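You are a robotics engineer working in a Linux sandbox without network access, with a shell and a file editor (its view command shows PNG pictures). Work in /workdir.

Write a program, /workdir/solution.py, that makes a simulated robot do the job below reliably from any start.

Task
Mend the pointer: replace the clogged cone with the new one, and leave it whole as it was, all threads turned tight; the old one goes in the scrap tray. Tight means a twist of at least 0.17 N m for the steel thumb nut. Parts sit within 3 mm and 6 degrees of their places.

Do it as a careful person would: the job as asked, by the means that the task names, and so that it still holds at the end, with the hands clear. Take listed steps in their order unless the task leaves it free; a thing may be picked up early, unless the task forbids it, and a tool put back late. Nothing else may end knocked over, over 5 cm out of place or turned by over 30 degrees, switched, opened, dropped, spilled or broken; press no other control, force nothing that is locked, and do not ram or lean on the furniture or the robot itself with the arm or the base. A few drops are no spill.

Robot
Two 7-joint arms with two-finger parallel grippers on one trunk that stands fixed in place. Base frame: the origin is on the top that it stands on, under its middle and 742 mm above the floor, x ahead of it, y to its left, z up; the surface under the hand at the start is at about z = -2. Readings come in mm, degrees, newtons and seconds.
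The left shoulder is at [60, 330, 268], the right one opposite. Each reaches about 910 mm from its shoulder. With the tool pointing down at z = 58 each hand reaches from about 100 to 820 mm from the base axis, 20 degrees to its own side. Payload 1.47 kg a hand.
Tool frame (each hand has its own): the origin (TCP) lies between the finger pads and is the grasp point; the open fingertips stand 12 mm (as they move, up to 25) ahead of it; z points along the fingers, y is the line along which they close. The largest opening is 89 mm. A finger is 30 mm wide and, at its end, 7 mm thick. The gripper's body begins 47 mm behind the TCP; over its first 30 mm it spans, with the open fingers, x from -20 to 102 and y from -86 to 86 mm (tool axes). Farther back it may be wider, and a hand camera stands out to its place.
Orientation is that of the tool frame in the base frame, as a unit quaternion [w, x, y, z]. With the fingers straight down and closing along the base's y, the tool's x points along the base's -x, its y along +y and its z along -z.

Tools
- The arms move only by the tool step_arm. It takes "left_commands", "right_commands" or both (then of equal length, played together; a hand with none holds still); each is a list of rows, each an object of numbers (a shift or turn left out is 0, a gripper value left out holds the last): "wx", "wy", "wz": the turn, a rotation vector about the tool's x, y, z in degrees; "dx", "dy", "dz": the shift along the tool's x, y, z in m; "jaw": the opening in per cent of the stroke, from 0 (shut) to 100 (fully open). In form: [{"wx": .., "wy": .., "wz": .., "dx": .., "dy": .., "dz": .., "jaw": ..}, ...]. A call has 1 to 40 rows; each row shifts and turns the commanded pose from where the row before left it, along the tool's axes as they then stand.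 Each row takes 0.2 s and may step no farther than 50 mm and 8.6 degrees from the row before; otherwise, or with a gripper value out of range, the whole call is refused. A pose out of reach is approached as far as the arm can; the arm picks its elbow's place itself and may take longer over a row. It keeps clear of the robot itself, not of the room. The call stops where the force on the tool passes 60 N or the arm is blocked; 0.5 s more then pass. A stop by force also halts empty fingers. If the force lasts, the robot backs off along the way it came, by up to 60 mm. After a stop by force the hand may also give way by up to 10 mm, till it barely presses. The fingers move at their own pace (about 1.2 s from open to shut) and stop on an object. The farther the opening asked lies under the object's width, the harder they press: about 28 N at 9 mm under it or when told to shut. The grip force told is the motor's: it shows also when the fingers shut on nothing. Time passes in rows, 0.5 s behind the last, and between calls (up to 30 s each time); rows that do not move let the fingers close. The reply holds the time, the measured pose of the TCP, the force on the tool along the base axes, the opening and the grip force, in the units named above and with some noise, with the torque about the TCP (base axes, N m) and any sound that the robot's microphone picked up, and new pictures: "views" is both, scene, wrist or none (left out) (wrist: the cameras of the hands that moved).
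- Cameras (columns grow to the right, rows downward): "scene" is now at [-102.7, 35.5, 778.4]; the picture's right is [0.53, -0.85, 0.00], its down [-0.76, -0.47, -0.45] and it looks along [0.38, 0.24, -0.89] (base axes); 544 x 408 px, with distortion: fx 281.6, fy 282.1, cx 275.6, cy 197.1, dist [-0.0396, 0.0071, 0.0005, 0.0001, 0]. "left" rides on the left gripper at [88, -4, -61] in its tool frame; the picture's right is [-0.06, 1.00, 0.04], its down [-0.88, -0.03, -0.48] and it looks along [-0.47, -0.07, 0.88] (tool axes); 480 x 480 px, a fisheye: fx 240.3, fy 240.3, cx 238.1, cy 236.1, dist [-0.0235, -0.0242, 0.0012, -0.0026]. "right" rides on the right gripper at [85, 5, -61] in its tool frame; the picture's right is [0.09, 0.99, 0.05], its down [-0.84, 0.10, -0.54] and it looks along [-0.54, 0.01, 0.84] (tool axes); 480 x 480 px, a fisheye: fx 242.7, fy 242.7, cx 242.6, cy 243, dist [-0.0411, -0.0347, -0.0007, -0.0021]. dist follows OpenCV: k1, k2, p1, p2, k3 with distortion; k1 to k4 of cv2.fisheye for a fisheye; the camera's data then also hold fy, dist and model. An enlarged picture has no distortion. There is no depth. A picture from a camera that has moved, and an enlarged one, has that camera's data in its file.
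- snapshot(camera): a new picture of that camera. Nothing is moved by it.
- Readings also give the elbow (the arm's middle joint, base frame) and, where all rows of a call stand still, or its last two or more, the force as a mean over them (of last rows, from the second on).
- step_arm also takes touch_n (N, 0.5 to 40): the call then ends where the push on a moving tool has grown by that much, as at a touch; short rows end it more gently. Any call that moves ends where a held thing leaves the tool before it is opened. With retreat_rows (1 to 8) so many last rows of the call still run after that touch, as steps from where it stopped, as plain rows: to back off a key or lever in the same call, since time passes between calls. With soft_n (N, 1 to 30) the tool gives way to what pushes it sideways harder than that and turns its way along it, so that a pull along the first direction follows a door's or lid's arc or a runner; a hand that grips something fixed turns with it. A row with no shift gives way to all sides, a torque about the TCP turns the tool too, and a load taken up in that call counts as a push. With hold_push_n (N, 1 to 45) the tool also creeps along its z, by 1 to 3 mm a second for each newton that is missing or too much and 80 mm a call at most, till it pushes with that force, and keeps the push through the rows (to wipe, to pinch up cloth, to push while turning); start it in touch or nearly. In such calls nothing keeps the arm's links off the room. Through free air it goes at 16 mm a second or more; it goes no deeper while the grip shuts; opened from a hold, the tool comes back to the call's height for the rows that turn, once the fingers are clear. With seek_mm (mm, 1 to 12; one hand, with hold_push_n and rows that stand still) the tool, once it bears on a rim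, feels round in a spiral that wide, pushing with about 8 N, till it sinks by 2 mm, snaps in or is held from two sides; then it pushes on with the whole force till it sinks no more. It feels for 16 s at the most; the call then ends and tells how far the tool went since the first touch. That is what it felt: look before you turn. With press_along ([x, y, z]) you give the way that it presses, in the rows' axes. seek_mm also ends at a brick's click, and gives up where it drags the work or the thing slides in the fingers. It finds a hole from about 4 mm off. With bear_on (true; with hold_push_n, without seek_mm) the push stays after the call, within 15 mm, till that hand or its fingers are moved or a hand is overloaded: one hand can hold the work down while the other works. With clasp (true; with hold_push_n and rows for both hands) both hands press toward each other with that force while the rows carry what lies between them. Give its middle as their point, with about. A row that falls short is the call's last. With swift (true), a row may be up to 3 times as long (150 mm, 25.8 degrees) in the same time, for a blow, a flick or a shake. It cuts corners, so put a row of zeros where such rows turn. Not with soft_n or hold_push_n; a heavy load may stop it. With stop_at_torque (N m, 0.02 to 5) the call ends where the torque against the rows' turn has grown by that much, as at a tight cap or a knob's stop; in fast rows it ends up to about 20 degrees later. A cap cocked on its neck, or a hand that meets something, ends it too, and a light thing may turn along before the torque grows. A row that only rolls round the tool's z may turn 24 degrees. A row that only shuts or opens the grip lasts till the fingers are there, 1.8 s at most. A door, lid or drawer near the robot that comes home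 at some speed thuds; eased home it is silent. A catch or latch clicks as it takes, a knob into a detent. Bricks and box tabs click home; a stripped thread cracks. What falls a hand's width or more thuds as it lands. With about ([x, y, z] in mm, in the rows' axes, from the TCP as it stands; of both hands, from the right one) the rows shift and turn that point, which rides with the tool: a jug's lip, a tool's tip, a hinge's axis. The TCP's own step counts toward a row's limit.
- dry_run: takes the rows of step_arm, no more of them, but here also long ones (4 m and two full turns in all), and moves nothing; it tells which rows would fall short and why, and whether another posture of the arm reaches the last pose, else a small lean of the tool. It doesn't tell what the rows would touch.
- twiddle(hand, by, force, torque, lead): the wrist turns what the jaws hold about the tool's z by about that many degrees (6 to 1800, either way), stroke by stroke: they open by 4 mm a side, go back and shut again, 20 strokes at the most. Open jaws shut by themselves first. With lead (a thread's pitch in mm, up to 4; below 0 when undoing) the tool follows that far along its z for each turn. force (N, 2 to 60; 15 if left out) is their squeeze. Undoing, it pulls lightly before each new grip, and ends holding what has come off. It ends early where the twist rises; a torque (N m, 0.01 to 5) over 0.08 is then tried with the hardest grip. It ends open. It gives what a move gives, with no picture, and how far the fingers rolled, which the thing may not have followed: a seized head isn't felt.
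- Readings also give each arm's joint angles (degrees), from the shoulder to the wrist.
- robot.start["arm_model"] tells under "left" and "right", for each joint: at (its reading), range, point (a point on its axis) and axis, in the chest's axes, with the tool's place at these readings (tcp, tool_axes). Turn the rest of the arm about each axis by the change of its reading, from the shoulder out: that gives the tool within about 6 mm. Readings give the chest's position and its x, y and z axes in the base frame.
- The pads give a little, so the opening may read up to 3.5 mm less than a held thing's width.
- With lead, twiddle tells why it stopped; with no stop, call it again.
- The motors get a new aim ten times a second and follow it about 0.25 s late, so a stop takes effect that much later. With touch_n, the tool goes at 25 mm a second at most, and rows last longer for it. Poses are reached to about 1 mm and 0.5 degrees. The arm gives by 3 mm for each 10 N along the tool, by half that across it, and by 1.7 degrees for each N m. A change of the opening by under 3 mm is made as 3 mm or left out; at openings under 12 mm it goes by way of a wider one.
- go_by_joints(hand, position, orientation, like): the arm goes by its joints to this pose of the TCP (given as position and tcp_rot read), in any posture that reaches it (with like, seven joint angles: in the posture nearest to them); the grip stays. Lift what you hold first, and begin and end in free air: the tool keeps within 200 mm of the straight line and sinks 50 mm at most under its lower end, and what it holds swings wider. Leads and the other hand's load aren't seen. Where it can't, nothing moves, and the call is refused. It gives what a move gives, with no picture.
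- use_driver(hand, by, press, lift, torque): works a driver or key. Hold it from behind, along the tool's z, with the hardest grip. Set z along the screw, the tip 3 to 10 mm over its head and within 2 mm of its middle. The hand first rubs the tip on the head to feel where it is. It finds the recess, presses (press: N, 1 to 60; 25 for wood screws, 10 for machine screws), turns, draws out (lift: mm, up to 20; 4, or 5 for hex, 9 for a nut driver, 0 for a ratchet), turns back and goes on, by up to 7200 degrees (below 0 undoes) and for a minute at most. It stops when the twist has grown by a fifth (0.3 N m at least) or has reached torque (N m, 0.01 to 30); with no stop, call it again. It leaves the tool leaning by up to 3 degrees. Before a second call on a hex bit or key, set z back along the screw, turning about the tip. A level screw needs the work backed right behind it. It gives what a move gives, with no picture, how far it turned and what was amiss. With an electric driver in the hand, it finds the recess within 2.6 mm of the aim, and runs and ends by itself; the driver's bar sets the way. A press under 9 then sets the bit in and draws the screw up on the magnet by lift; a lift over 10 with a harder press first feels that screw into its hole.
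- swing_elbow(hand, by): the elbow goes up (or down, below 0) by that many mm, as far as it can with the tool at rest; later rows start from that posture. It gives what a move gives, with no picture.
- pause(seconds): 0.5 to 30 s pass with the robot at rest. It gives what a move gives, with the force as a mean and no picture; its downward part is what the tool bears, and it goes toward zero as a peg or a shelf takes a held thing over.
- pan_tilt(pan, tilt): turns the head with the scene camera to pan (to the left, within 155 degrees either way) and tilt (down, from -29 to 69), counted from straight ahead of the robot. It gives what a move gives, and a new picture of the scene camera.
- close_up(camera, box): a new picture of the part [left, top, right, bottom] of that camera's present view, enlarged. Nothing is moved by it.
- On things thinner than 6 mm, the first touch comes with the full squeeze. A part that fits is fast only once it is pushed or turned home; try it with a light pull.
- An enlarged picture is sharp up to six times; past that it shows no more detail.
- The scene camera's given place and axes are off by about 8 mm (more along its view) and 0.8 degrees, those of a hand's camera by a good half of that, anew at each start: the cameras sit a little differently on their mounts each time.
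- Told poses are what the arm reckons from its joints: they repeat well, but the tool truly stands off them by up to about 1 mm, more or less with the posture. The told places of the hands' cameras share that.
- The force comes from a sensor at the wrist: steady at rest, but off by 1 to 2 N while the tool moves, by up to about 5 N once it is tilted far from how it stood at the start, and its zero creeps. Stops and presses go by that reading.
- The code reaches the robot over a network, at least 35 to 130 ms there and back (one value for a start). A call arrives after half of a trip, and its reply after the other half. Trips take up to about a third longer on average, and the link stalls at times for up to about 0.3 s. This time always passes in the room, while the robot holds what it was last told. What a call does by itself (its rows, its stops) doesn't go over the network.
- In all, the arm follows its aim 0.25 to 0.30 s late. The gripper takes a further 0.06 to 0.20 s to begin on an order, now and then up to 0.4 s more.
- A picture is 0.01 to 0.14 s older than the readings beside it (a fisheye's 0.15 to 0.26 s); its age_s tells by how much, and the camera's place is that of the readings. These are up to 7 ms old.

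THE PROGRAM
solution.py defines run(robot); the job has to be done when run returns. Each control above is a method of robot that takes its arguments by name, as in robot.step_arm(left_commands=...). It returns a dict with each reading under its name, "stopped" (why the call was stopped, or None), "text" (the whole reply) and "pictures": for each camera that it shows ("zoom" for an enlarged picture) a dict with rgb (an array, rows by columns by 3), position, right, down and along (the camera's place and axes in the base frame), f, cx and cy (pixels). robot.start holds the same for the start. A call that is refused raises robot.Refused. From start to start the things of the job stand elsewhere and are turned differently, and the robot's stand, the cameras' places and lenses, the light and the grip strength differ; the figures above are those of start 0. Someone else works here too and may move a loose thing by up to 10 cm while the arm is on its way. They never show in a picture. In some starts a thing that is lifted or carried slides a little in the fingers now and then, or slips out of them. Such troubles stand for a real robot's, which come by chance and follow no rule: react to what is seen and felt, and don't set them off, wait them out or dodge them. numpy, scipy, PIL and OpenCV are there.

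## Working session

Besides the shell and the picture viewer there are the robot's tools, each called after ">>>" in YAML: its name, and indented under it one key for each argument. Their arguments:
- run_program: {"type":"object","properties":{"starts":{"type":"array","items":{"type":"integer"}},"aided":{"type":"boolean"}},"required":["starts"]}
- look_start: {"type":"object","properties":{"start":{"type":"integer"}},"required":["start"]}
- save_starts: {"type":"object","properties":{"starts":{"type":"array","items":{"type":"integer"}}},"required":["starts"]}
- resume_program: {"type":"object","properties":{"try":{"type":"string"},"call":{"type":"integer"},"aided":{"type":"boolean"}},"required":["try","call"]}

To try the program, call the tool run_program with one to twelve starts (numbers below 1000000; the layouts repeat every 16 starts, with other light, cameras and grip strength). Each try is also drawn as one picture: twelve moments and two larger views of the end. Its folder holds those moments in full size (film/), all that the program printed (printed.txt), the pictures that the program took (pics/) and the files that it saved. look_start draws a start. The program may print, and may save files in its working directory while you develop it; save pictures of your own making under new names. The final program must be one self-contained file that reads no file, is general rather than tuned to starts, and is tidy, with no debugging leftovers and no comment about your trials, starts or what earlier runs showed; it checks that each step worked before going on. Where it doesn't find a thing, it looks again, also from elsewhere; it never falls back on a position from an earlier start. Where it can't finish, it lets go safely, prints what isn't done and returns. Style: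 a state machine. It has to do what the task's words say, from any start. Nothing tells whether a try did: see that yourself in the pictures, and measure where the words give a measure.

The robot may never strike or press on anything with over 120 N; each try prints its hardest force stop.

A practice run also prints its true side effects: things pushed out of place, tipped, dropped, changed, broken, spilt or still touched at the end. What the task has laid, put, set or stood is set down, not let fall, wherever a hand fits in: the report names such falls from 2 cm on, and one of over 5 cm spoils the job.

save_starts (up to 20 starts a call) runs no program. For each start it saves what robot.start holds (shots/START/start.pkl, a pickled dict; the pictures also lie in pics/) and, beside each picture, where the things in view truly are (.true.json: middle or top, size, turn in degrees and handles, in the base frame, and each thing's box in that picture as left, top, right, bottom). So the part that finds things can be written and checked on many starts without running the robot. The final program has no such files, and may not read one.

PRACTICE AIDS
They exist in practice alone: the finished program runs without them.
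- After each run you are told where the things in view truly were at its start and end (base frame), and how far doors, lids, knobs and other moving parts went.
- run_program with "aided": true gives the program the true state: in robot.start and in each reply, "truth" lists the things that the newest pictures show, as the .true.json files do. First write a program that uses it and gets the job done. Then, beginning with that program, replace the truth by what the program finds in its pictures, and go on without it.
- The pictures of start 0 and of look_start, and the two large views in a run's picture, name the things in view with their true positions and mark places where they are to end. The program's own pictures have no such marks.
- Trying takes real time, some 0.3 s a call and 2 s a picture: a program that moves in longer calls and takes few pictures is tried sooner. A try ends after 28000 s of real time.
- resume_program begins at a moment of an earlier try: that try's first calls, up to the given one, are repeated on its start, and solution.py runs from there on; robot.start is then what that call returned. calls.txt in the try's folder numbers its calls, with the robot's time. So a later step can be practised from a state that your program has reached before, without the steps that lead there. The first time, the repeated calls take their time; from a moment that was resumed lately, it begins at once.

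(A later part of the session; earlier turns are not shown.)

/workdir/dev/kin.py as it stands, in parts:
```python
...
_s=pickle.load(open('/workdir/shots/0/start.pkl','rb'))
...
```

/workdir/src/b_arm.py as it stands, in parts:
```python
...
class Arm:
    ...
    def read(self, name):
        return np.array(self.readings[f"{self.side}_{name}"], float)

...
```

```bash
cd /workdir && cat src/g_job.py
```

```text
# ---------------------------------------------------------------- the job

State = Enum("State", "SURVEY MEASURE PLAN MAKE_ROOM PULL_HOOD UNDO_NUT LIFT_OFF PARK SCRAP FETCH "
                      "SET_ON TIGHTEN PRESS_HOOD SLIDE_BACK CHECK RECOVER FIND PICK_UP STAND_UP "
                      "GIVE_UP DONE")


class Job:
    """The state machine: each state's method does a step, checks it, and names the next state."""

    WORN, MENDED = [OLD, COLLAR, NUT, HOOD], [NEW, COLLAR, NUT, HOOD]
    TIGHT, TWIST = 0.17, 0.24       # N m: what is asked of the nut, and what is aimed at
    LEANS = -12.0, 66.0     # of the hand, as it takes a fallen part and as it stands it up
    ROOMY = 192.0       # nearer than this to the arm's foot, the hand cannot turn

    def __init__(self, robot):
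        self.bench = Bench(robot)
        self.hand, self.holder, self.eye = self.bench.hand, self.bench.holder, self.bench.eye
        self.stack = list(self.WORN)        # the parts on the base
        self.slack = 0.0        # how far the nut stands above its seat
        self.measured = self.undone = self.scrapped = self.tight = self.pressed = False
        self.gripped = 0.0      # the width on which the fingers last shut
        self.cramped = False        # the arm's joints have drifted toward their ends
        self.home = self.tube = self.hood_yaw = None
        self.visits, self.troubles = Counter(), Counter()

    def run(self):
        state = State.SURVEY
        while state is not State.DONE:
            self.visits[state] += 1
            if self.troubles[state] > 6 or self.visits[state] > 90:
                state = State.GIVE_UP
            try:
                state = getattr(self, state.name.lower())()
            except Trouble as trouble:
                print(f"{state.name}: {trouble}")
                self.troubles[state] += 1
                self.cramped |= isinstance(trouble, OutOfReach)
                state = State.RECOVER

    # ------------------------------------------------ shared moves

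    @property
    def pointer(self):
        return self.bench.bodies[BASE]

    def width(self, part):
        return 2 * part.radius * self.bench.size

    def grasp_height(self, part):
        """Height of the TCP above a held part's foot."""
        return part.hold * self.bench.size + tip_lead(self.width(part))

    def seat(self, part):
        return (part.seat + (self.slack if part is NUT else 0)) * self.bench.size

    def goal(self, part):
        return self.bench.bodies[TRAY if part is OLD else BASE].place

    def wished_yaw(self):
        """With the hood in the hand: the yaw that turns its tube to the side where it was."""
        load = self.bench.load
        return self.hand.yaw - azimuth(load.axes[:, 0]) if load.shape is HOOD else None

    def straddle(self, part, thing, foot, wish=None):
        """Brings the open fingers round a part, at the height foot on a thing; returns its body."""
        bench, hand = self.bench, self.hand
        height = foot + self.grasp_height(part)
        body = bench.visit(thing, height, self.width(part) + 18, wish)
        hand.move(body.top + 45 * UP, step=15)
        if not bench.look_at(thing, 5):
            raise Trouble(f"the {thing.name} is no longer under the hand")
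        body = bench.bodies[thing]
        hand.move(at_height(body.place, hand.aim[2] - 10))
        if hand.feel_to(body.place + height * UP, 5, force=5):
            bench.blocked += [] if thing is BASE else [(body.place, hand.yaw)]
            raise Trouble(f"the fingers met something on their way round the {part.name}")
        turn = bench.tube_bearing(body) - self.tube if part is HOOD and self.measured else 0
        return Body(part, body.place + foot * UP, bench.size, turned(turn * UP))

    def shut_on(self, part, width=None, play=1.5):
        """Shuts the fingers on a part, across its axis unless another width is given."""
        hand, self.gripped = self.hand, width or self.width(part)
        hand.set_jaws(self.gripped - 12)
        if not -3.5 < hand.width - self.gripped < play:
            raise Trouble(f"the fingers shut to {hand.width:.1f} mm, which is not the {part.name}")

    def grip_lost(self):
        return self.hand.width < self.gripped - 10

    def clasp(self, body):
        """Shuts the fingers on a body, and notes how it sits in them."""
        hand, part = self.hand, body.shape
        self.shut_on(part)
        across = hand.axes[:, 1]
        body = body.moved_to(body.place + across * (across @ (hand.position - body.place)))
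        view = self.eye.close(body.middle, part.radius + 0.4 * part.height + 8)
        body = fit(body, [view], freedoms(1, 1, 0, 0.01))
        self.bench.bodies.pop(part, None)
        self.bench.grip = body.carried(hand.pose, Bench.TOOL)

    def check_grip(self):
        """Looks how the held part sits now; tells whether that is still fit for fine work."""
        bench, hand = self.bench, self.hand
        body, axes = bench.load, hand.axes
        part = body.shape
        if self.grip_lost():
            raise Trouble(f"the {part.name} has left the fingers")
        view = self.eye.close(body.middle - 3 * UP, part.radius + 0.4 * part.height + 10)
        places = body.place - np.arange(-5, 0.7 * (part.height - part.hold), 0.5)[:, None] * UP
        freedom = np.zeros((4, 7))
        freedom[:3, :3], freedom[3, 4:] = (0.5 * axes[:, 0], 0.4 * axes[:, 1], 2 * UP), 2 * axes[:, 1]
        seen = fit(body.moved_to(places[agreement(body, [view], places, 0.6).argmax()]), [view], freedom)
        drift = np.linalg.norm(view.project(seen.middle) - view.project(body.middle))
        if seen.support > 0.45 and drift > 0.25 * view.pixels_per_mm(body.middle):
            bench.grip = seen.carried(hand.pose, Bench.TOOL)
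        return (seen.support > 0.45 and seen.tilt < 3 and hand.width > self.width(part) - 2.5
                and bench.grip.place[2] < self.grasp_height(part) + 5)

    def let_go(self):
        self.bench.grip = None
        self.hand.set_jaws(self.hand.width + 14)

    def set_down(self, place):
        """Lowers the held part till it rests at a place, and lets go; returns its body."""
        bench, hand, spot = self.bench, self.hand, self.bench.ground(place)
        target = hand.position + spot - bench.load.bottom
        hand.move(at_height(target, hand.aim[2]))
        touched = hand.feel_to(target + 6 * UP, 5) or hand.feel_to(target - 8 * UP, 1.2, 3)
        body = bench.load
        if not touched or body.bottom[2] > spot[2] + 12:
            raise Trouble(f"the {body.shape.name} did not come down where it should")
        self.let_go()
        return body.moved_to(body.place + (spot - body.bottom) * UP)

    def stacked(self, parts):
        """The pointer's shape with these parts on it."""
        shape = BASE
        for part in [HOOD] if HOOD in parts else parts:
            shape = shape.under(part, self.slack if part is NUT else 0)
        return shape

    def locate(self, part, last):
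        bench = self.bench
        bench.retrace(part, last)
        if part is OLD:
            self.scrapped = bench.in_tray(bench.bodies[OLD].middle)
            if self.scrapped:
                del bench.bodies[OLD]

    def fallen(self):
        return next((body for body in self.bench.bodies.values() if body.tilt > 20), None)

    def hold_base(self):
        """Has the second hand press the base down; returns the span of yaws that keep clear of it."""
        reach, bearing = self.hand.polar(self.bench.visit(BASE, 95, 70).place)
        self.holder.apply(self.bench)
        rolls = wrap(self.holder.toward - 180 - bearing) + np.array([-45, 45])
        return bearing + np.clip(rolls, *self.hand.rolls(reach))

    def touch_hood(self):
        """Sets the fingertips on the hood, either side of its tube; returns the height of its top."""
        bench, hand = self.bench, self.hand
        top = bench.visit(BASE, 120, 22, self.tube).top
        tube = bench.tube_bearing(self.pointer)
        yaw = hand.yaw + wrap(2 * (tube - hand.yaw)) / 2
        hand.move(top + 55 * UP, downward(yaw), 15)
        if not hand.feel_to(top + 5 * UP, 1.4, 3):
            raise Trouble("the hood's top is not felt where it is seen")
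        return hand.position[2] - tip_lead(hand.width)

    def slide_pointer(self, place):
        """Slides the closed pointer by its hood, taken as low as can be so that it does not tip."""
        bench, hand, start = self.bench, self.hand, self.pointer.place
        bearing = hand.polar(start)[1]
        bench.travel(hand.foot + self.ROOMY * heading(bearing), bearing - 140, Arm.STROKE)
        above, beside = (hand.aim, hand.aim_axes), start - 13 * heading(hand.yaw)
        hand.move(beside + 150 * UP, hand.aim_axes @ turned((0, -18, 0)), 20)
        hand.feel_to(beside + 85 * UP, 5) or hand.feel_to(beside + 30 * UP, 2)
        if hand.aim[2] > start[2] + 84:
            raise Trouble("the fingers met something on their way round the hood")
        hand.move(hand.aim + 4 * UP)
        self.shut_on(HOOD)
        hand.move(hand.aim + UP)
        offset = hand.position - start
        for _ in range(2):
            hand.feel_to(hand.aim + at_height(place + offset - hand.position, 0), 3, force=28)
        self.pointer.place = at_height(hand.position - offset, start[2])
        hand.move(at_height(hand.position, hand.aim[2]))
        self.let_go()
        hand.play_freely(hand.rows_to(hand.aim + 95 * UP, step=15) + hand.rows_to(*above))
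        if apart(self.pointer.place, place) > 8:
            raise Trouble("the pointer does not slide")

    def nut_pose(self, yaw):
        return (self.pointer.place + (self.seat(NUT) + self.grasp_height(NUT)) * UP), downward(yaw)

    def regrip_rows(self, yaw):
        hand, width = self.hand, self.width(NUT)
        return ([hand.jaw_row(width + 8)] + hand.rows_to(*self.nut_pose(yaw))
                + [hand.jaw_row(width - 12)])

    def turn_rows(self, yaw):
        """Rows that turn the gripped nut to a yaw and follow its thread."""
        self.slack = np.clip(self.slack + PITCH * wrap(yaw - self.hand.yaw) / 360, 0, THREAD)
        return self.hand.rows_to(*self.nut_pose(yaw))

    # ------------------------------------------------ states

    def survey(self):
        hand = self.hand
        for arm in (hand, self.holder.arm):
            arm.move(at_height(arm.aim, Bench.HIGH + 40), opening=Arm.STROKE)
        self.holder.prepare()
        hand.take_posture(hand.foot + 300 * heading(-5) + (Bench.HIGH + 10) * UP, downward(-95),
                          [5, -35, 0, 130, 0, 82, 90])
        self.bench.search(BASE, BASE.under(HOOD))
        return State.MEASURE

    def measure(self):
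        """Finds the camera's mount and the pointer's size from all round, and heights by a touch."""
        bench, hand, eye = self.bench, self.hand, self.eye
        pointer, views, sightings = self.pointer, [], []
        reach, bearing = hand.polar(pointer.place)
        centre = hand.foot + max(reach, 185) * heading(bearing)
        bench.travel(centre, bearing - 90, Arm.STROKE, z=bench.z + 230)
        for roll, z, ahead in ((-90, 230, 0), (-60, 190, -20), (-60, 145, 0), (-105, 160, 60),
                               (-105, 145, 0), (-150, 145, 0), (-150, 190, 0)):
            hand.sweep(centre + ahead * heading(bearing + roll) + (bench.z + z) * UP, bearing + roll)
            views.append(eye.close(pointer.middle, 85))
            places = pointer.place + disc(30, 2)
            sightings.append(places[agreement(pointer, views[-1:], places, 2.5).argmax()])
        mount = eye.mount.copy()
        pointer = fit(pointer.moved_to(np.median(sightings, axis=0)), views,
                      freedoms(10, 10, 10, 0.03, 0, 0, 0, 4, 4, 0, 0.5, 0.5, 0.5),
                      (9, 7, 4, 2, 1, 0.6, 0.4, 0.4), mount)
        if pointer.support < 0.6:
            raise Trouble("the views of the pointer do not agree")
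        eye.mount, bench.bodies[BASE] = mount, pointer
        bench.z, bench.size = pointer.place[2], pointer.size
        bench.remap()
        if hand.polar(pointer.place)[0] < self.ROOMY - 10:
            return State.MAKE_ROOM
        error = self.touch_hood() - pointer.top[2]
        self.tube = bench.tube_bearing(self.pointer)
        eye.mount[2] -= error
        bench.z += error
        self.pointer.place[2] = bench.z
        bench.remap()
        for thing in (NEW, TRAY):
            if not bench.recognise(thing, thing):
                bench.search(thing, thing)
        self.measured = True
        return State.PLAN

    def plan(self):
        """Names the next step from what is on the base and in the hand."""
        bench, load = self.bench, self.bench.load
        self.pointer.shape = self.stacked(self.stack)
        if load:
            ready = OLD not in self.stack and bench.suits(self.goal(load.shape))
            if ready and load.shape is OLD:
                return State.SCRAP
            if load.tilt > 30:
                return State.STAND_UP
            return State.SET_ON if ready else State.PARK
        if bench.stray:
            return State.FIND
        if self.fallen():
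            return State.PICK_UP
        if self.stack == self.WORN:
            return State.PULL_HOOD
        if OLD in self.stack:
            return State.LIFT_OFF if self.undone else State.UNDO_NUT
        if NUT in self.stack and not self.tight:
            return State.TIGHTEN
        if self.stack != self.MENDED or not self.scrapped:
            return State.FETCH
        if not self.pressed:
            return State.PRESS_HOOD
        return State.CHECK if self.home is None else State.SLIDE_BACK

    def make_room(self):
        if self.home is None:
            self.home = self.pointer.place.copy()
        bearing = self.hand.polar(self.pointer.place)[1]
        self.slide_pointer(self.hand.foot + self.ROOMY * heading(bearing))
        return State.MEASURE

    def pull_hood(self):
        hand = self.hand
        wish = self.hold_base().mean()
        body = self.straddle(HOOD, BASE, self.seat(HOOD), wish)
        self.hood_yaw, tare = hand.yaw, hand.force
        self.clasp(body)
        start = hand.position
        hand.press(-40, tare, until=lambda: hand.position[2] > start[2] + 4)
        hand.move(start + 14 * UP, step=3)
        if not self.check_grip():
            raise Trouble("the hood has slid in the fingers")
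        self.holder.withdraw()
        self.stack.remove(HOOD)
        return State.PLAN

    def undo_nut(self):
        hand, (first, last) = self.hand, self.hold_base()
        self.straddle(NUT, BASE, self.seat(NUT), (first + last) / 2)
        for _ in range(int(1200 / (last - first))):
            rows = []
            for _ in range(3):
                rows += self.regrip_rows(first) + self.turn_rows(last)
            hand.play_freely(rows)
            if self.slack > 0.8 * THREAD and not hand.feel_to(hand.aim + 3.5 * UP, 1, force=5):
                self.slack, self.undone = THREAD, True
                self.holder.withdraw()
                hand.play_freely(hand.rows_to(*self.nut_pose(hand.yaw), 1))
                self.let_go()
                return State.PLAN
        raise Trouble("the nut does not come off")

    def lift_off(self):
        hand, part = self.hand, self.stack[-1]
        self.bench.suit_posture(self.pointer.place, self.goal(part))
        self.clasp(self.straddle(part, BASE, self.seat(part)))
        top = hand.aim[2] + (SPINDLE - 1) * self.bench.size - self.seat(part)
        for _ in range(4):
            if not hand.feel_to(at_height(hand.aim, top), 4, 9):
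                break
            hand.resync()
        else:
            self.undone = part is not NUT
            raise Trouble(f"the {part.name} sticks on the spindle")
        if not self.check_grip():
            raise Trouble(f"the {part.name} has slid in the fingers")
        self.stack.remove(part)
        return State.PLAN

    def park(self):
        bench, part = self.bench, self.bench.grip.shape
        spot = bench.parking_spot(part, self.goal(part))
        bench.travel(spot, bench.best_yaw(spot + self.grasp_height(part) * UP, self.width(part) + 18,
                                          wish=self.wished_yaw()))
        self.check_grip()
        bench.bodies[part] = Body(part, self.set_down(spot).bottom, bench.size)
        bench.rise()
        if not bench.look_at(part, 10):
            bench.stray = bench.bodies.pop(part)
        return State.PLAN

    def scrap(self):
        bench = self.bench
        tray = bench.visit(TRAY, 32, self.width(OLD) + 14, ahead=20)
        self.check_grip()
        bench.stray = self.set_down(tray.place)
        return State.FIND

    def fetch(self):
        part = self.MENDED[len(self.stack)] if self.scrapped else OLD
        self.bench.suit_posture(self.bench.bodies[part].place, self.goal(part))
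        wish = None
        if part is HOOD:
            hood = self.bench.visit(HOOD, self.grasp_height(HOOD), self.width(HOOD) + 18)
            wish = self.hood_yaw + self.bench.tube_bearing(hood) - self.tube
        self.clasp(self.straddle(part, part, 0, wish))
        return State.PLAN

    def set_on(self):
        bench, hand, part = self.bench, self.hand, self.bench.grip.shape
        wish = self.wished_yaw()
        bench.visit(BASE, self.seat(part) + self.grasp_height(part), self.width(part) + 14, wish, 30)
        if not self.check_grip() or (wish is not None and abs(wrap(wish - hand.yaw)) > 2.5):
            return State.PARK
        if not bench.look_at(BASE, 5):
            raise Trouble("the pointer is no longer under the hand")
        guide = NUT if part is HOOD else TIP
        guide = Body(guide, self.pointer.point(guide.seat * UP), bench.size)
        guide = fit(guide, [self.eye.close(guide.middle, 20, bench.load)], freedoms(0.5, 0.5),
                    (1, 0.5, 0.3))
        start = guide.top + 3 * UP - hand.aim_axes @ bench.grip.place
        drop = guide.top[2] + 3 - bench.z - self.seat(part)
        bench.rise(start[2] + 3)
        hand.move(at_height(start, hand.aim[2]), step=15)
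        for shift in [0, *1.5 * heading(np.arange(0, 360, 60)), *3 * heading(np.arange(0, 360, 36))]:
            hand.home_in(start + shift)
            if not (hand.feel_to(at_height(hand.aim, start[2] - 8), 1.2, 11)
                    or hand.feel_to(hand.aim - drop * UP, 2, 7)):
                raise Trouble(f"the {part.name} does not come to rest on the pointer")
            firm = self.check_grip()
            if bench.load.place[2] < bench.z + self.seat(part) + 3:
                self.let_go()
                self.stack.append(part)
                return State.PLAN
            hand.move(at_height(hand.aim, start[2]), step=5)
            if not firm:
                raise Trouble(f"the {part.name} has tilted or slid in the fingers")
        raise Trouble(f"the {part.name} does not go on")

    def tighten(self):
        hand, (last, first) = self.hand, self.hold_base()
        self.straddle(NUT, BASE, self.seat(NUT), (first + last) / 2)
        for _ in range(int(3600 / (first - last))):
            hand.play_freely(self.regrip_rows(first))
            if hand.play(self.turn_rows(last), stop_at_torque=0.09):
                break
        else:
            raise Trouble("the nut does not come to its seat")
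        self.slack, twist, twists = 0.0, 0.0, [0.0]
        hand.play_freely(self.regrip_rows(first))
        for yaw in np.arange(first, last, -3.0):
            hand.play_freely(self.turn_rows(yaw - 3))
            twists.append(hand.read("torque")[2])
            twist = max(twist, np.mean(twists[-2:]))
            if twist > self.TWIST:
                break
        self.let_go()
        if twist < self.TIGHT + 0.02:
            raise Trouble(f"the nut takes only {twist:.2f} N m")
        print(f"The nut is tightened with {twist:.2f} N m.")
        self.tight = True
        self.bench.rise()
        self.holder.withdraw()
        return State.PLAN

    def press_hood(self):
        hand = self.hand
        self.touch_hood()
        tare, start = hand.force, hand.position
        hand.press(48, tare, until=lambda: hand.heard("snap"))
        hand.play(hand.rows_to(start + 3 * UP, step=4))
        hand.move(start + 3 * UP, opening=22)
        hand.feel_to(start - 8 * UP, 1.2, 3)
        gap = hand.position[2] - tip_lead(hand.width) - self.pointer.top[2]
        if gap > 0.7:
            raise Trouble(f"the hood stands {gap:.1f} mm above its seat")
        self.pressed = True
        return State.PLAN

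    def slide_back(self):
        self.slide_pointer(self.home)
        self.home = None
        return State.PLAN

    def check(self):
        """Takes a last look at the pointer and into the tray, and clears the hand."""
        bench = self.bench
        bench.hover(self.pointer.place, -100)
        if not bench.look_at(BASE, 15):
            bench.search(BASE, self.pointer.shape)
        self.locate(OLD, bench.visit(TRAY, 150, 70).place)
        if not self.scrapped:
            return State.PLAN
        print("The pointer is mended, and the clogged cone is in the scrap tray.")
        return State.DONE

    def recover(self):
        """Gets both hands free again, and notes a part that has left the fingers."""
        bench, hand, load = self.bench, self.hand, self.bench.load
        hand.play([{}, {}])
        if load and self.grip_lost():
            bench.grip, bench.stray = None, load
        elif load and load.shape in self.stack:
            hand.feel_to(hand.aim - 70 * UP, 2.5, force=6)
            bench.grip, bench.stray = None, load
        if not bench.grip:
            hand.set_jaws(hand.width + (22 if load else 6))
        bench.rise()
        hand.move(hand.aim, downward(hand.yaw))
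        self.holder.withdraw()
        if self.cramped:
            self.cramped = False
            bench.change_posture(hand.posture)
        return State.PLAN if self.measured else State.SURVEY

    def find(self):
        """Looks where a part has come to rest: on its seat, in the tray or on the table."""
        bench, part, last = self.bench, self.bench.stray.shape, self.bench.stray.bottom
        under = [other for other in self.stack if other is not part]
        self.stack = under
        if apart(last, self.pointer.place) < 40:
            bench.travel(self.pointer.place, self.hand.yaw, Arm.STROKE)
            scores = []
            for parts in (under, under + [part]):
                self.pointer.shape = self.stacked(parts)
                scores.append(agreement(self.pointer, [self.eye.close(self.pointer.middle, 70)],
                                        self.pointer.place + disc(6, 0.7), 0.7).max())
            if scores[1] > scores[0]:
                self.stack = under + [part]
        self.pointer.shape = self.stacked(self.stack)
        if part not in self.stack:
            self.locate(part, last)
        bench.stray = None
        return State.PLAN

    def pick_up(self):
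        """Takes a fallen part: with its top toward the camera, or else in any way that has room."""
        bench, hand, body = self.bench, self.hand, self.fallen()
        part, opening = body.shape, self.width(body.shape) + 14
        if hand.polar(body.middle)[0] > 260 and hand.posture is not Posture.PLAIN:
            bench.change_posture(Posture.PLAIN)
        bench.suit_posture(body.middle)
        yaws, gaps = bench.yaws(body.middle + 17 * UP, opening, part)
        turns = wrap(yaws + 180 - azimuth(body.axes[:, 2])) * (body.tilt < 170)
        quarters = np.round(turns / 90).astype(int)
        costs = abs(turns - 90 * quarters) / 2 + np.choose(abs(quarters), (0, 12 + 999 * (part is HOOD), 5))
        best = np.argmax(np.minimum(gaps, 10) + np.minimum(gaps, 0) - costs)
        yaw, quarter = yaws[best], quarters[best] % (2 if part is COLLAR else 4)
        body = body.lying(body.bottom, body.tilt, yaw + 180 - 90 * quarter)
        width = part.height * bench.size if quarter % 2 else self.width(part)
        axes = downward(yaw) @ turned((0, self.LEANS[0], 0))
        pads = np.clip(part.waist - 15, -9, 0) * (quarter == 0), 0, tip_lead(width) - 8
        p = (body.middle if quarter % 2 else body.point(part.waist * UP)) - axes @ pads
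        p[2] = max(p[2], body.bottom[2] + 1.5 - (hand_points(width) @ axes[2]).min())
        bench.travel(p, yaw, opening)
        hand.move(p + 70 * UP, axes, 15)
        there = bench.look_at(part, 3)
        bench.stray = bench.bodies.pop(part)
        if not there:
            raise Trouble(f"the {part.name} is no longer under the hand")
        if hand.feel_to(p, 4) and hand.aim[2] > p[2] + 3:
            bench.blocked.append((p, yaw))
            raise Trouble(f"the fingers met something on their way round the {part.name}")
        self.shut_on(part, width, 5)
        bench.stray = None
        bench.grip = body.carried(hand.pose, Bench.TOOL)
        hand.move(p + 25 * UP, step=8)
        hand.move(p + 35 * UP, downward(yaw))
        return State.PLAN

    def stand_up(self):
        """Tips the held part toward upright, or else lays it where it can be taken better."""
        bench, hand, part = self.bench, self.hand, self.bench.grip.shape
        flat, over = (turned((0, lean, 0)) for lean in self.LEANS)
        tipped = bench.grip.carried(Bench.TOOL, (hand.aim, downward(0) @ over))
        helps = tipped.tilt < bench.load.tilt - 10 and hand.posture is Posture.PLAIN
        found = helps and bench.leaning_spot(over)
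        if found:
            spot, yaw = found
        else:
            spot = bench.parking_spot(part, hand.foot + 330 * heading(hand.polar(hand.aim)[1]), 265)
            yaw = bench.best_yaw(spot + 30 * UP, self.width(part) + 14)
        bench.travel(spot, yaw)
        bench.rise(spot[2] + 90)
        hand.move(hand.aim, downward(yaw) @ (over if found else flat))
        bench.stray = self.set_down(spot)
        return State.RECOVER

    def give_up(self):
        """Sets down what is held, clears both hands, and tells what is left undone."""
        bench, hand = self.bench, self.hand
        steps = [self.recover, lambda: bench.grip and self.park(),
                 lambda: bench.grip and hand.feel_to(at_height(hand.aim, bench.z), 3),
                 self.let_go, bench.rise, self.holder.withdraw]
        for step in steps:
            try:
                step()
            except Trouble as trouble:
                print(f"GIVE_UP: {trouble}")
        done = {"the clogged cone into the scrap tray": self.scrapped,
                **{f"the {part.name} on": part in self.stack and OLD not in self.stack
                   for part in self.MENDED},
                "the nut tight": self.tight, "the hood pressed home": self.pressed,
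                "the pointer back in its place": self.home is None, "the last look": False}
        print("Not done: " + "; ".join(step for step in done if not done[step]) + ".")
        return State.DONE


def run(robot):
    Job(robot).run()
```

```bash
cd /workdir && cat dev/trace.py dev/l dev/sm dev/kin.py; ls runs | tail -20
```

```text
# ======== development tracing (not part of the final program)
import pickle, sys, traceback
np.set_printoptions(precision=2,suppress=True,linewidth=200)
_D=[]; _J={}; _T={}
def _log(*a): print(*a,file=open('log.txt','a'))
def _who():
    f=sys._getframe(2); n=[]
    while f and f.f_code.co_name!='run':
        if f.f_code.co_name[0] not in '_<' and f.f_code.co_name not in('play','play_freely','call'): n.append(f.f_code.co_name)
        f=f.f_back
    return '/'.join(n[::-1])
_call0=Arm.call; _N=[0]
def _call(self,tool,**a):
    _N[0]+=1
    r=_call0(self,tool,**a); tt=r.get('truth'); tt=tt.get('things',tt) if isinstance(tt,dict) else tt; _J['truth']=tt
    if tool not in('snapshot','close_up','dry_run'):
        extra=[l for l in r['text'].split('\n') if l.startswith('heard') or 'out of reach' in l]
        _log(_N[0],'t%.0f'%r['t'],self.side[0],_who(),self.position,'y%.1f'%(azimuth(self.axes[:,1])-90),'F',self.force,'T%.2f'%self.read('torque')[2],'w%.1f'%self.width,'J',np.r_[self.read('joint angles'),self.read('elbow')[1]].astype(int),'TOUCH' if 'changed by as much' in (r['stopped'] or '') else (r['stopped'] or '')[:150],*extra)
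        h=_J['job'].holder
        if h.bearing and self.side=='left': _log('      HOLD',h.arm.position,'F',h.arm.force,'Jr',h.arm.read('joint angles').astype(int))
    for t in tt or []:
        if 'centre' in t and 'tone' not in t['name']:
            k=(t['centre'],t['yaw'],t['tilt'])
            if _T.get(t['name'])!=k: _log('      TRUE',t['name'],*k,t['foot_top_z']); _T[t['name']]=k
    return r
Arm.call=_call
_view0=Eye.view
def _view(self,picture,load):
    v=_view0(self,picture,load)
    v.rec=dict(n=_N[0],tag=_who(),cam='left',pic={**picture,'rgb':cv2.imencode('.png',picture['rgb'])[1]},p=self.arm.position,R=self.arm.axes,w=self.arm.width,truth=_J.get('truth'),mount=self.mount.copy(),clear=cv2.imencode('.png',v.clear)[1],fits=[],z=_J['job'].bench.z,size=_J['job'].bench.size)
    _D.append(v.rec); return v
Eye.view=_view
_fit0=fit
def fit(body,views,*a,**k):
    b=_fit0(body,views,*a,**k)
    _J.get('quiet') or _log('   ',_N[0],'fit',_who().split('/')[-1],b.shape.name,b.place,'d',b.place-body.place,'size %.3f tilt %.1f sup %.2f'%(b.size,np.degrees(np.arccos(min(1,b.axes[2,2]))),b.support),'agree %.2f'%_J.get('agree',0))
    for v in views: v.rec['fits'].append(dict(name=b.shape.name,profile=getattr(b.shape,'profile',None),creases=getattr(b.shape,'creases',None),place=b.place.copy(),size=b.size,axes=b.axes,support=b.support))
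    return b
_ag0=agreement
def agreement(*a):
    s=_ag0(*a); _J['agree']=s.max(); return s
def DEBUG(l):
    b=l['body']; o=sorted(zip(l['scores'],l['bodies']),key=lambda x:-x[0]); alt=next(((s,x) for s,x in o if x.axes[:,2]@b.axes[:,2]<0.8),(0,b))
    _J['dbg']='score %.2f sup %.2f pres %.2f red %d tilt %.0f alt %.2f/%.0f'%(max(l['scores']),b.support,presence(b,l['views'],b.place[None])[0],l['red'],b.tilt,alt[0],alt[1].tilt)
    for v in l['views']: v.rec.update(part=[k for k,x in _SH.items() if x is l['part']][0],spot=l['spot'],level=v.level,clear=cv2.imencode('.png',v.clear)[1])
_ex0=Bench.examine
def _ex(self,part,spot):
    _J['quiet']=1; ok=_ex0(self,part,spot); _J['quiet']=0; b=self.bodies.get(part)
    _log('    examine',part.name,spot,*((b.middle,'toward %.0f'%(azimuth(b.axes[:,2]))) if ok else ['NO']),_J['dbg']); return ok
Bench.examine=_ex
_rec0=Bench.recognise
def _rec(self,thing,*a):
    ok=_rec0(self,thing,*a); _log('    recognise',thing.name,ok,self.bodies[thing].place if ok else ''); return ok
Bench.recognise=_rec
import io, zlib, base64
_SH={k:globals()[k] for k in 'BASE OLD NEW COLLAR NUT HOOD TRAY'.split()}
_SNAP={}; _RESUME=None
def _dump(job,state):
    class P(pickle.Pickler):
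        def persistent_id(s,o):
            if o is job.hand.robot: return 'robot'
            if o is job.hand.readings: return 'readings'
            for k,v in _SH.items():
                if o is v: return k
            if isinstance(o,type) and globals().get(o.__name__) is o: return ('cls',o.__name__)
            if isinstance(o,State): return ('state',o.name)
            if isinstance(o,View):
                if not hasattr(o,'png'): o.png=cv2.imencode('.png',o.picture['rgb'])[1].tobytes()
                _V[id(o)]=(o,{**o.picture,'rgb':o.png},o.tool,cv2.imencode('.png',o.clear)[1])
                return ('view',id(o),o.eye,o.axes)
            if isinstance(o,Table): return ('table',o.views,o.z)
    f=io.BytesIO(); P(f).dump(job); _SNAP[_N[0]]=(state,f.getvalue())
_V={}
def _undump(robot,blob,views):
    readings=dict(robot.start)
    class U(pickle.Unpickler):
        def persistent_load(s,k):
            if k=='robot': return robot
            if k=='readings': return readings
            if isinstance(k,str): return _SH[k]
            if k[0]=='cls': return globals()[k[1]]
            if k[0]=='state': return State[k[1]]
            if k[0]=='table': return Table(k[1],k[2])
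            pic,tool,clear=views[k[1]]
            v=View({**pic,'rgb':cv2.imdecode(np.frombuffer(pic['rgb'],np.uint8),1)},tool); v.clear=cv2.imdecode(clear,0); v.eye,v.axes=k[2:]; v.rec={'fits':[]}; return v
    return U(io.BytesIO(blob)).load()
def _wrap_state(name):
    f=getattr(Job,name)
    def g(self):
        if _J.get('jump'): return State[_J.pop('jump').upper()]
        if name in('plan','recover'): _dump(self,name)
        _log('==',name,_N[0])
        try: return f(self)
        except Trouble as t: _log('!! TROUBLE',t); raise
    g.__code__=g.__code__.replace(co_name='_g'); setattr(Job,name,g)
def run(robot):
    for s in State:
        if hasattr(Job,s.name.lower()): _wrap_state(s.name.lower())
    if _RESUME:
        n,state,blob,views=pickle.loads(zlib.decompress(base64.b64decode(_RESUME)))
        job=_undump(robot,blob,views); _N[0]=n; _J['jump']=state; job.troubles.clear(); _patch(job)
    else: job=Job(robot)
    _J['job']=job
    try: job.run()
    except Exception: _log(traceback.format_exc()); print("CRASH",traceback.format_exc()[-100:])
    _log('END mount',job.eye.mount,'z %.2f size %.3f'%(job.bench.z,job.bench.size))
    pickle.dump(_D,open('data.pkl','wb')); pickle.dump((_SNAP,{k:v[1:] for k,v in _V.items()}),open('snap.pkl','wb'))
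def _patch(job): pass
#!/bin/bash
# l RUN FROM_REGEX N [width] [exclude]: prints N log lines from the first match
awk -v p="$2" '$0~p{f=1} f' /workdir/runs/$1/log.txt | grep -vE "${5:-HOLD}" | head -$3 | sed -E "${J:+#}"'s/ J \[[^]]*\]//'| sed -E 's/ +/ /g; s#[a-z_/]*/([a-z_]+/[a-z_]+) #\1 #' | cut -c1-${4:-140}
#!/usr/bin/env python3
# sm PREFIX: one summary for each run
import sys,glob,re
for d in sorted(glob.glob('/workdir/runs/%s*'%sys.argv[1]),key=lambda d:int(d.split('start')[-1])):
    try: L=open(d+'/log.txt').read().split('\n')
    except OSError: print(d,'no log'); continue
    st=[l.split()[1] for l in L if l.startswith('==') and 'plan' not in l]
    norm='survey measure pull_hood park undo_nut lift_off park lift_off park lift_off scrap find fetch set_on fetch set_on fetch set_on tighten fetch set_on press_hood check'.split()
    ex=list(st)
    for s in norm:
        if s in ex: ex.remove(s)
    def before(w):
        o=[]
        for i,l in enumerate(L):
            if 'heard: '+w in l:
                p=[x for x in L[:i] if re.match(r'\d+ t',x)][-1]; o.append(re.search(r'F \[([^]]*)\]',p).group(1).split()[2])
        return o
    other=[l.split()[0]+':'+l.split('heard:')[1] for l in L if 'heard:' in l and not re.search('heard: (pop|snap)$',l)]
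    n=int(d.split('start')[-1]); print(n,'L%d'%(n%16),'extra',' '.join(ex),'| pop',*before('pop'),'snap',*before('snap'),*other)
    for i,l in enumerate(L):
        if 'TROUBLE' in l: print('    ',[x for x in L[:i] if x.startswith('==')][-1],l[11:110], L[i+1])
import pickle,numpy as np,sys
exec(open('/workdir/src/a_geometry.py').read())
from scipy.optimize import least_squares
np.set_printoptions(precision=0,suppress=True,linewidth=200)
_s=pickle.load(open('/workdir/shots/0/start.pkl','rb'))
def fk(side,q):
    m=_s['arm_model'][side]; R=np.eye(3); t=np.zeros(3); P=[]
    for a,p,d in zip(m['axis'],np.array(m['point']),np.array(q)-m['at']):
        P.append(R@p+t); r=turned(np.array(a)/np.linalg.norm(a)*d); t=R@(p-r@p)+t; R=R@r
    c=np.array([0,0,268.]); return R@m['tcp']+t+c,R@np.array(m['tool_axes']).T,np.array(P)+c
def ik(side,p,ax,like):
    rg=np.array(_s['arm_model'][side]['range']).T
    def f(q):
        a,b,_=fk(side,q); return np.r_[a-p,5*Rotation.from_matrix(b.T@ax).as_rotvec(degrees=True),0.02*(q-like)]
    r=least_squares(f,np.clip(like,rg[0]+1,rg[1]-1),bounds=rg); return r.x,np.abs(r.fun[:6]).max()
L={0:(231,-12),1:(195,4),2:(315,-13),3:(285,-30),4:(287,9),5:(195,8),6:(308,15),7:(353,-46),8:(353,-55),9:(249,10),10:(200,18),11:(193,-48),12:(251,28),14:(351,3)}
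LF=np.array([60,330,0.]); RF=np.array([60,-330,0.])
044_start19
044_start22
044_start23
044_start24
044_start25
044_start26
044_start28
044_start29
044_start32
044_start59
044_start69
045_start2
046_start19
046_start22
046_start23
046_start26
046_start28
046_start32
046_start59
046_start69
```

```bash
cd /workdir && J=1 dev/l 046_start28 "== pull_hood" 22 220; echo; J=1 dev/l 038_start12 "== pull_hood" 30 220 | grep " r "; python3 -c "
exec(open('dev/kin.py').read())
print(_s['arm_model']['right']['range'])"
```

```text
== pull_hood 33
34 t54 l rise/move [281.2 449.4 148.3] y-64.5 F [-0.3 -0.2 -0.1] T0.00 w22.0 J [-17 -41 -11 164 -9 56 94 294] 
35 t55 l sweep/glide [281.2 449.4 148.2] y-71.9 F [ 0. -0.4 0.3] T0.01 w69.6 J [-15 -41 -13 164 -10 56 88 300] 
 36 fit look_at pointer [281. 449.37 -6.4 ] d [-0.37 -0.1 0. ] size 1.005 tilt 0.0 sup 1.00 agree 0.89
38 t60 r go/move [236.4 225.6 218.2] y-20.2 F [-1.1 -0.4 0.7] T-0.08 w88.9 J [ -69 -18 128 110 -123 -20 38 -201] right hand out of reach, approached as far as the arm can: row 18 (row 18: the arm would meet the other arm
!! TROUBLE the right hand cannot reach its aim
== recover 38
39 t61 l recover [281.2 449.4 148.2] y-71.8 F [ 0.1 -0.3 0.2] T0.00 w69.6 J [-15 -41 -13 164 -10 56 88 300] 
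40 t62 l recover/set_jaws [281.2 449.4 148.2] y-71.8 F [ 0.1 -0.4 0.1] T0.00 w75.6 J [-15 -41 -13 164 -10 56 88 300] 
41 t63 l recover/move [281.2 449.4 148.2] y-71.9 F [ 0. -0.3 0.2] T0.00 w75.6 J [-15 -41 -13 164 -10 56 88 300] 
42 t66 r recover/withdraw [228.5 219.5 215.7] y-18.4 F [-1. -0.7 0.5] T-0.07 w88.9 J [ -70 -15 130 113 -121 -18 33 -213] right hand out of reach, approached as far as the arm can: row 4 (row 4: the arm would meet the oth
!! TROUBLE the right hand cannot reach its aim
== recover 42
43 t67 l recover [281.2 449.4 148.2] y-71.8 F [ 0. -0.3 0.2] T0.01 w75.6 J [-15 -41 -13 164 -10 56 88 300] 
44 t68 l recover/set_jaws [281.3 449.3 148.2] y-71.9 F [-0.2 -0.2 0.2] T0.00 w81.5 J [-15 -41 -13 164 -10 56 88 299] 
45 t69 l recover/move [281.2 449.3 148.1] y-71.9 F [-0.2 -0.3 0.2] T0.00 w81.5 J [-15 -41 -13 164 -10 56 88 299] 
46 t70 r recover/withdraw [222. 215.2 213.2] y-17.4 F [-1.2 -0.2 0.4] T-0.12 w88.9 J [ -71 -13 131 115 -119 -17 29 -220] right hand out of reach, approached as far as the arm can: row 4 (row 4: the arm would meet the oth
!! TROUBLE the right hand cannot reach its aim
== recover 46
47 t71 l recover [281.3 449.2 148.1] y-71.9 F [-0.1 -0.3 0. ] T0.01 w81.5 J [-15 -41 -13 164 -10 56 88 299] 
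48 t73 l recover/set_jaws [281.3 449.2 148.1] y-71.9 F [-0.3 -0.3 0. ] T0.00 w87.5 J [-15 -41 -13 164 -10 56 88 299] 
49 t74 l recover/move [281.3 449.2 148.1] y-71.9 F [-0.2 -0.3 0.1] T0.01 w87.5 J [-15 -41 -13 164 -10 56 88 299] 

43 t60 r hold_base/apply [274.4 385. 69.7] y-5.8 F [ 0.3 -0.1 -0.2] T0.04 w0.0 J [-101 -63 150 59 -103 -33 22 -57] 
44 t62 r apply/feel_to [275.2 395.9 41.1] y-5.8 F [0. 0.1 0.1] T0.01 w0.0 J [-102 -70 148 50 -102 -33 26 -50] 
45 t64 r hold_base/apply [275.6 402.6 41. ] y-5.8 F [ 0.2 -0.3 0.4] T0.03 w0.0 J [-102 -75 143 42 -103 -36 33 -48] 
46 t67 r apply/feel_to [275.8 403.3 35.1] y-5.8 F [-0.1 0. 1.4] T0.02 w0.0 J [-102 -76 143 41 -103 -36 34 -49] TOUCH
47 t70 r hold_base/apply [275.9 402.5 34.3] y-5.4 F [-0.8 -6.1 35.9] T0.08 w0.0 J [-104 -69 154 57 -93 -29 11 -54] 
64 t87 r withdraw/move [276.2 402.3 34.9] y-5.7 F [0.1 1.3 2.5] T0.02 w0.0 J [-102 -75 143 43 -101 -36 31 -49] 
[[-175.0, 175.0], [-116.0, 118.0], [-175.0, 175.0], [-3.0, 181.0], [-175.0, 175.0], [-95.0, 178.0], [-175.0, 175.0]]
```

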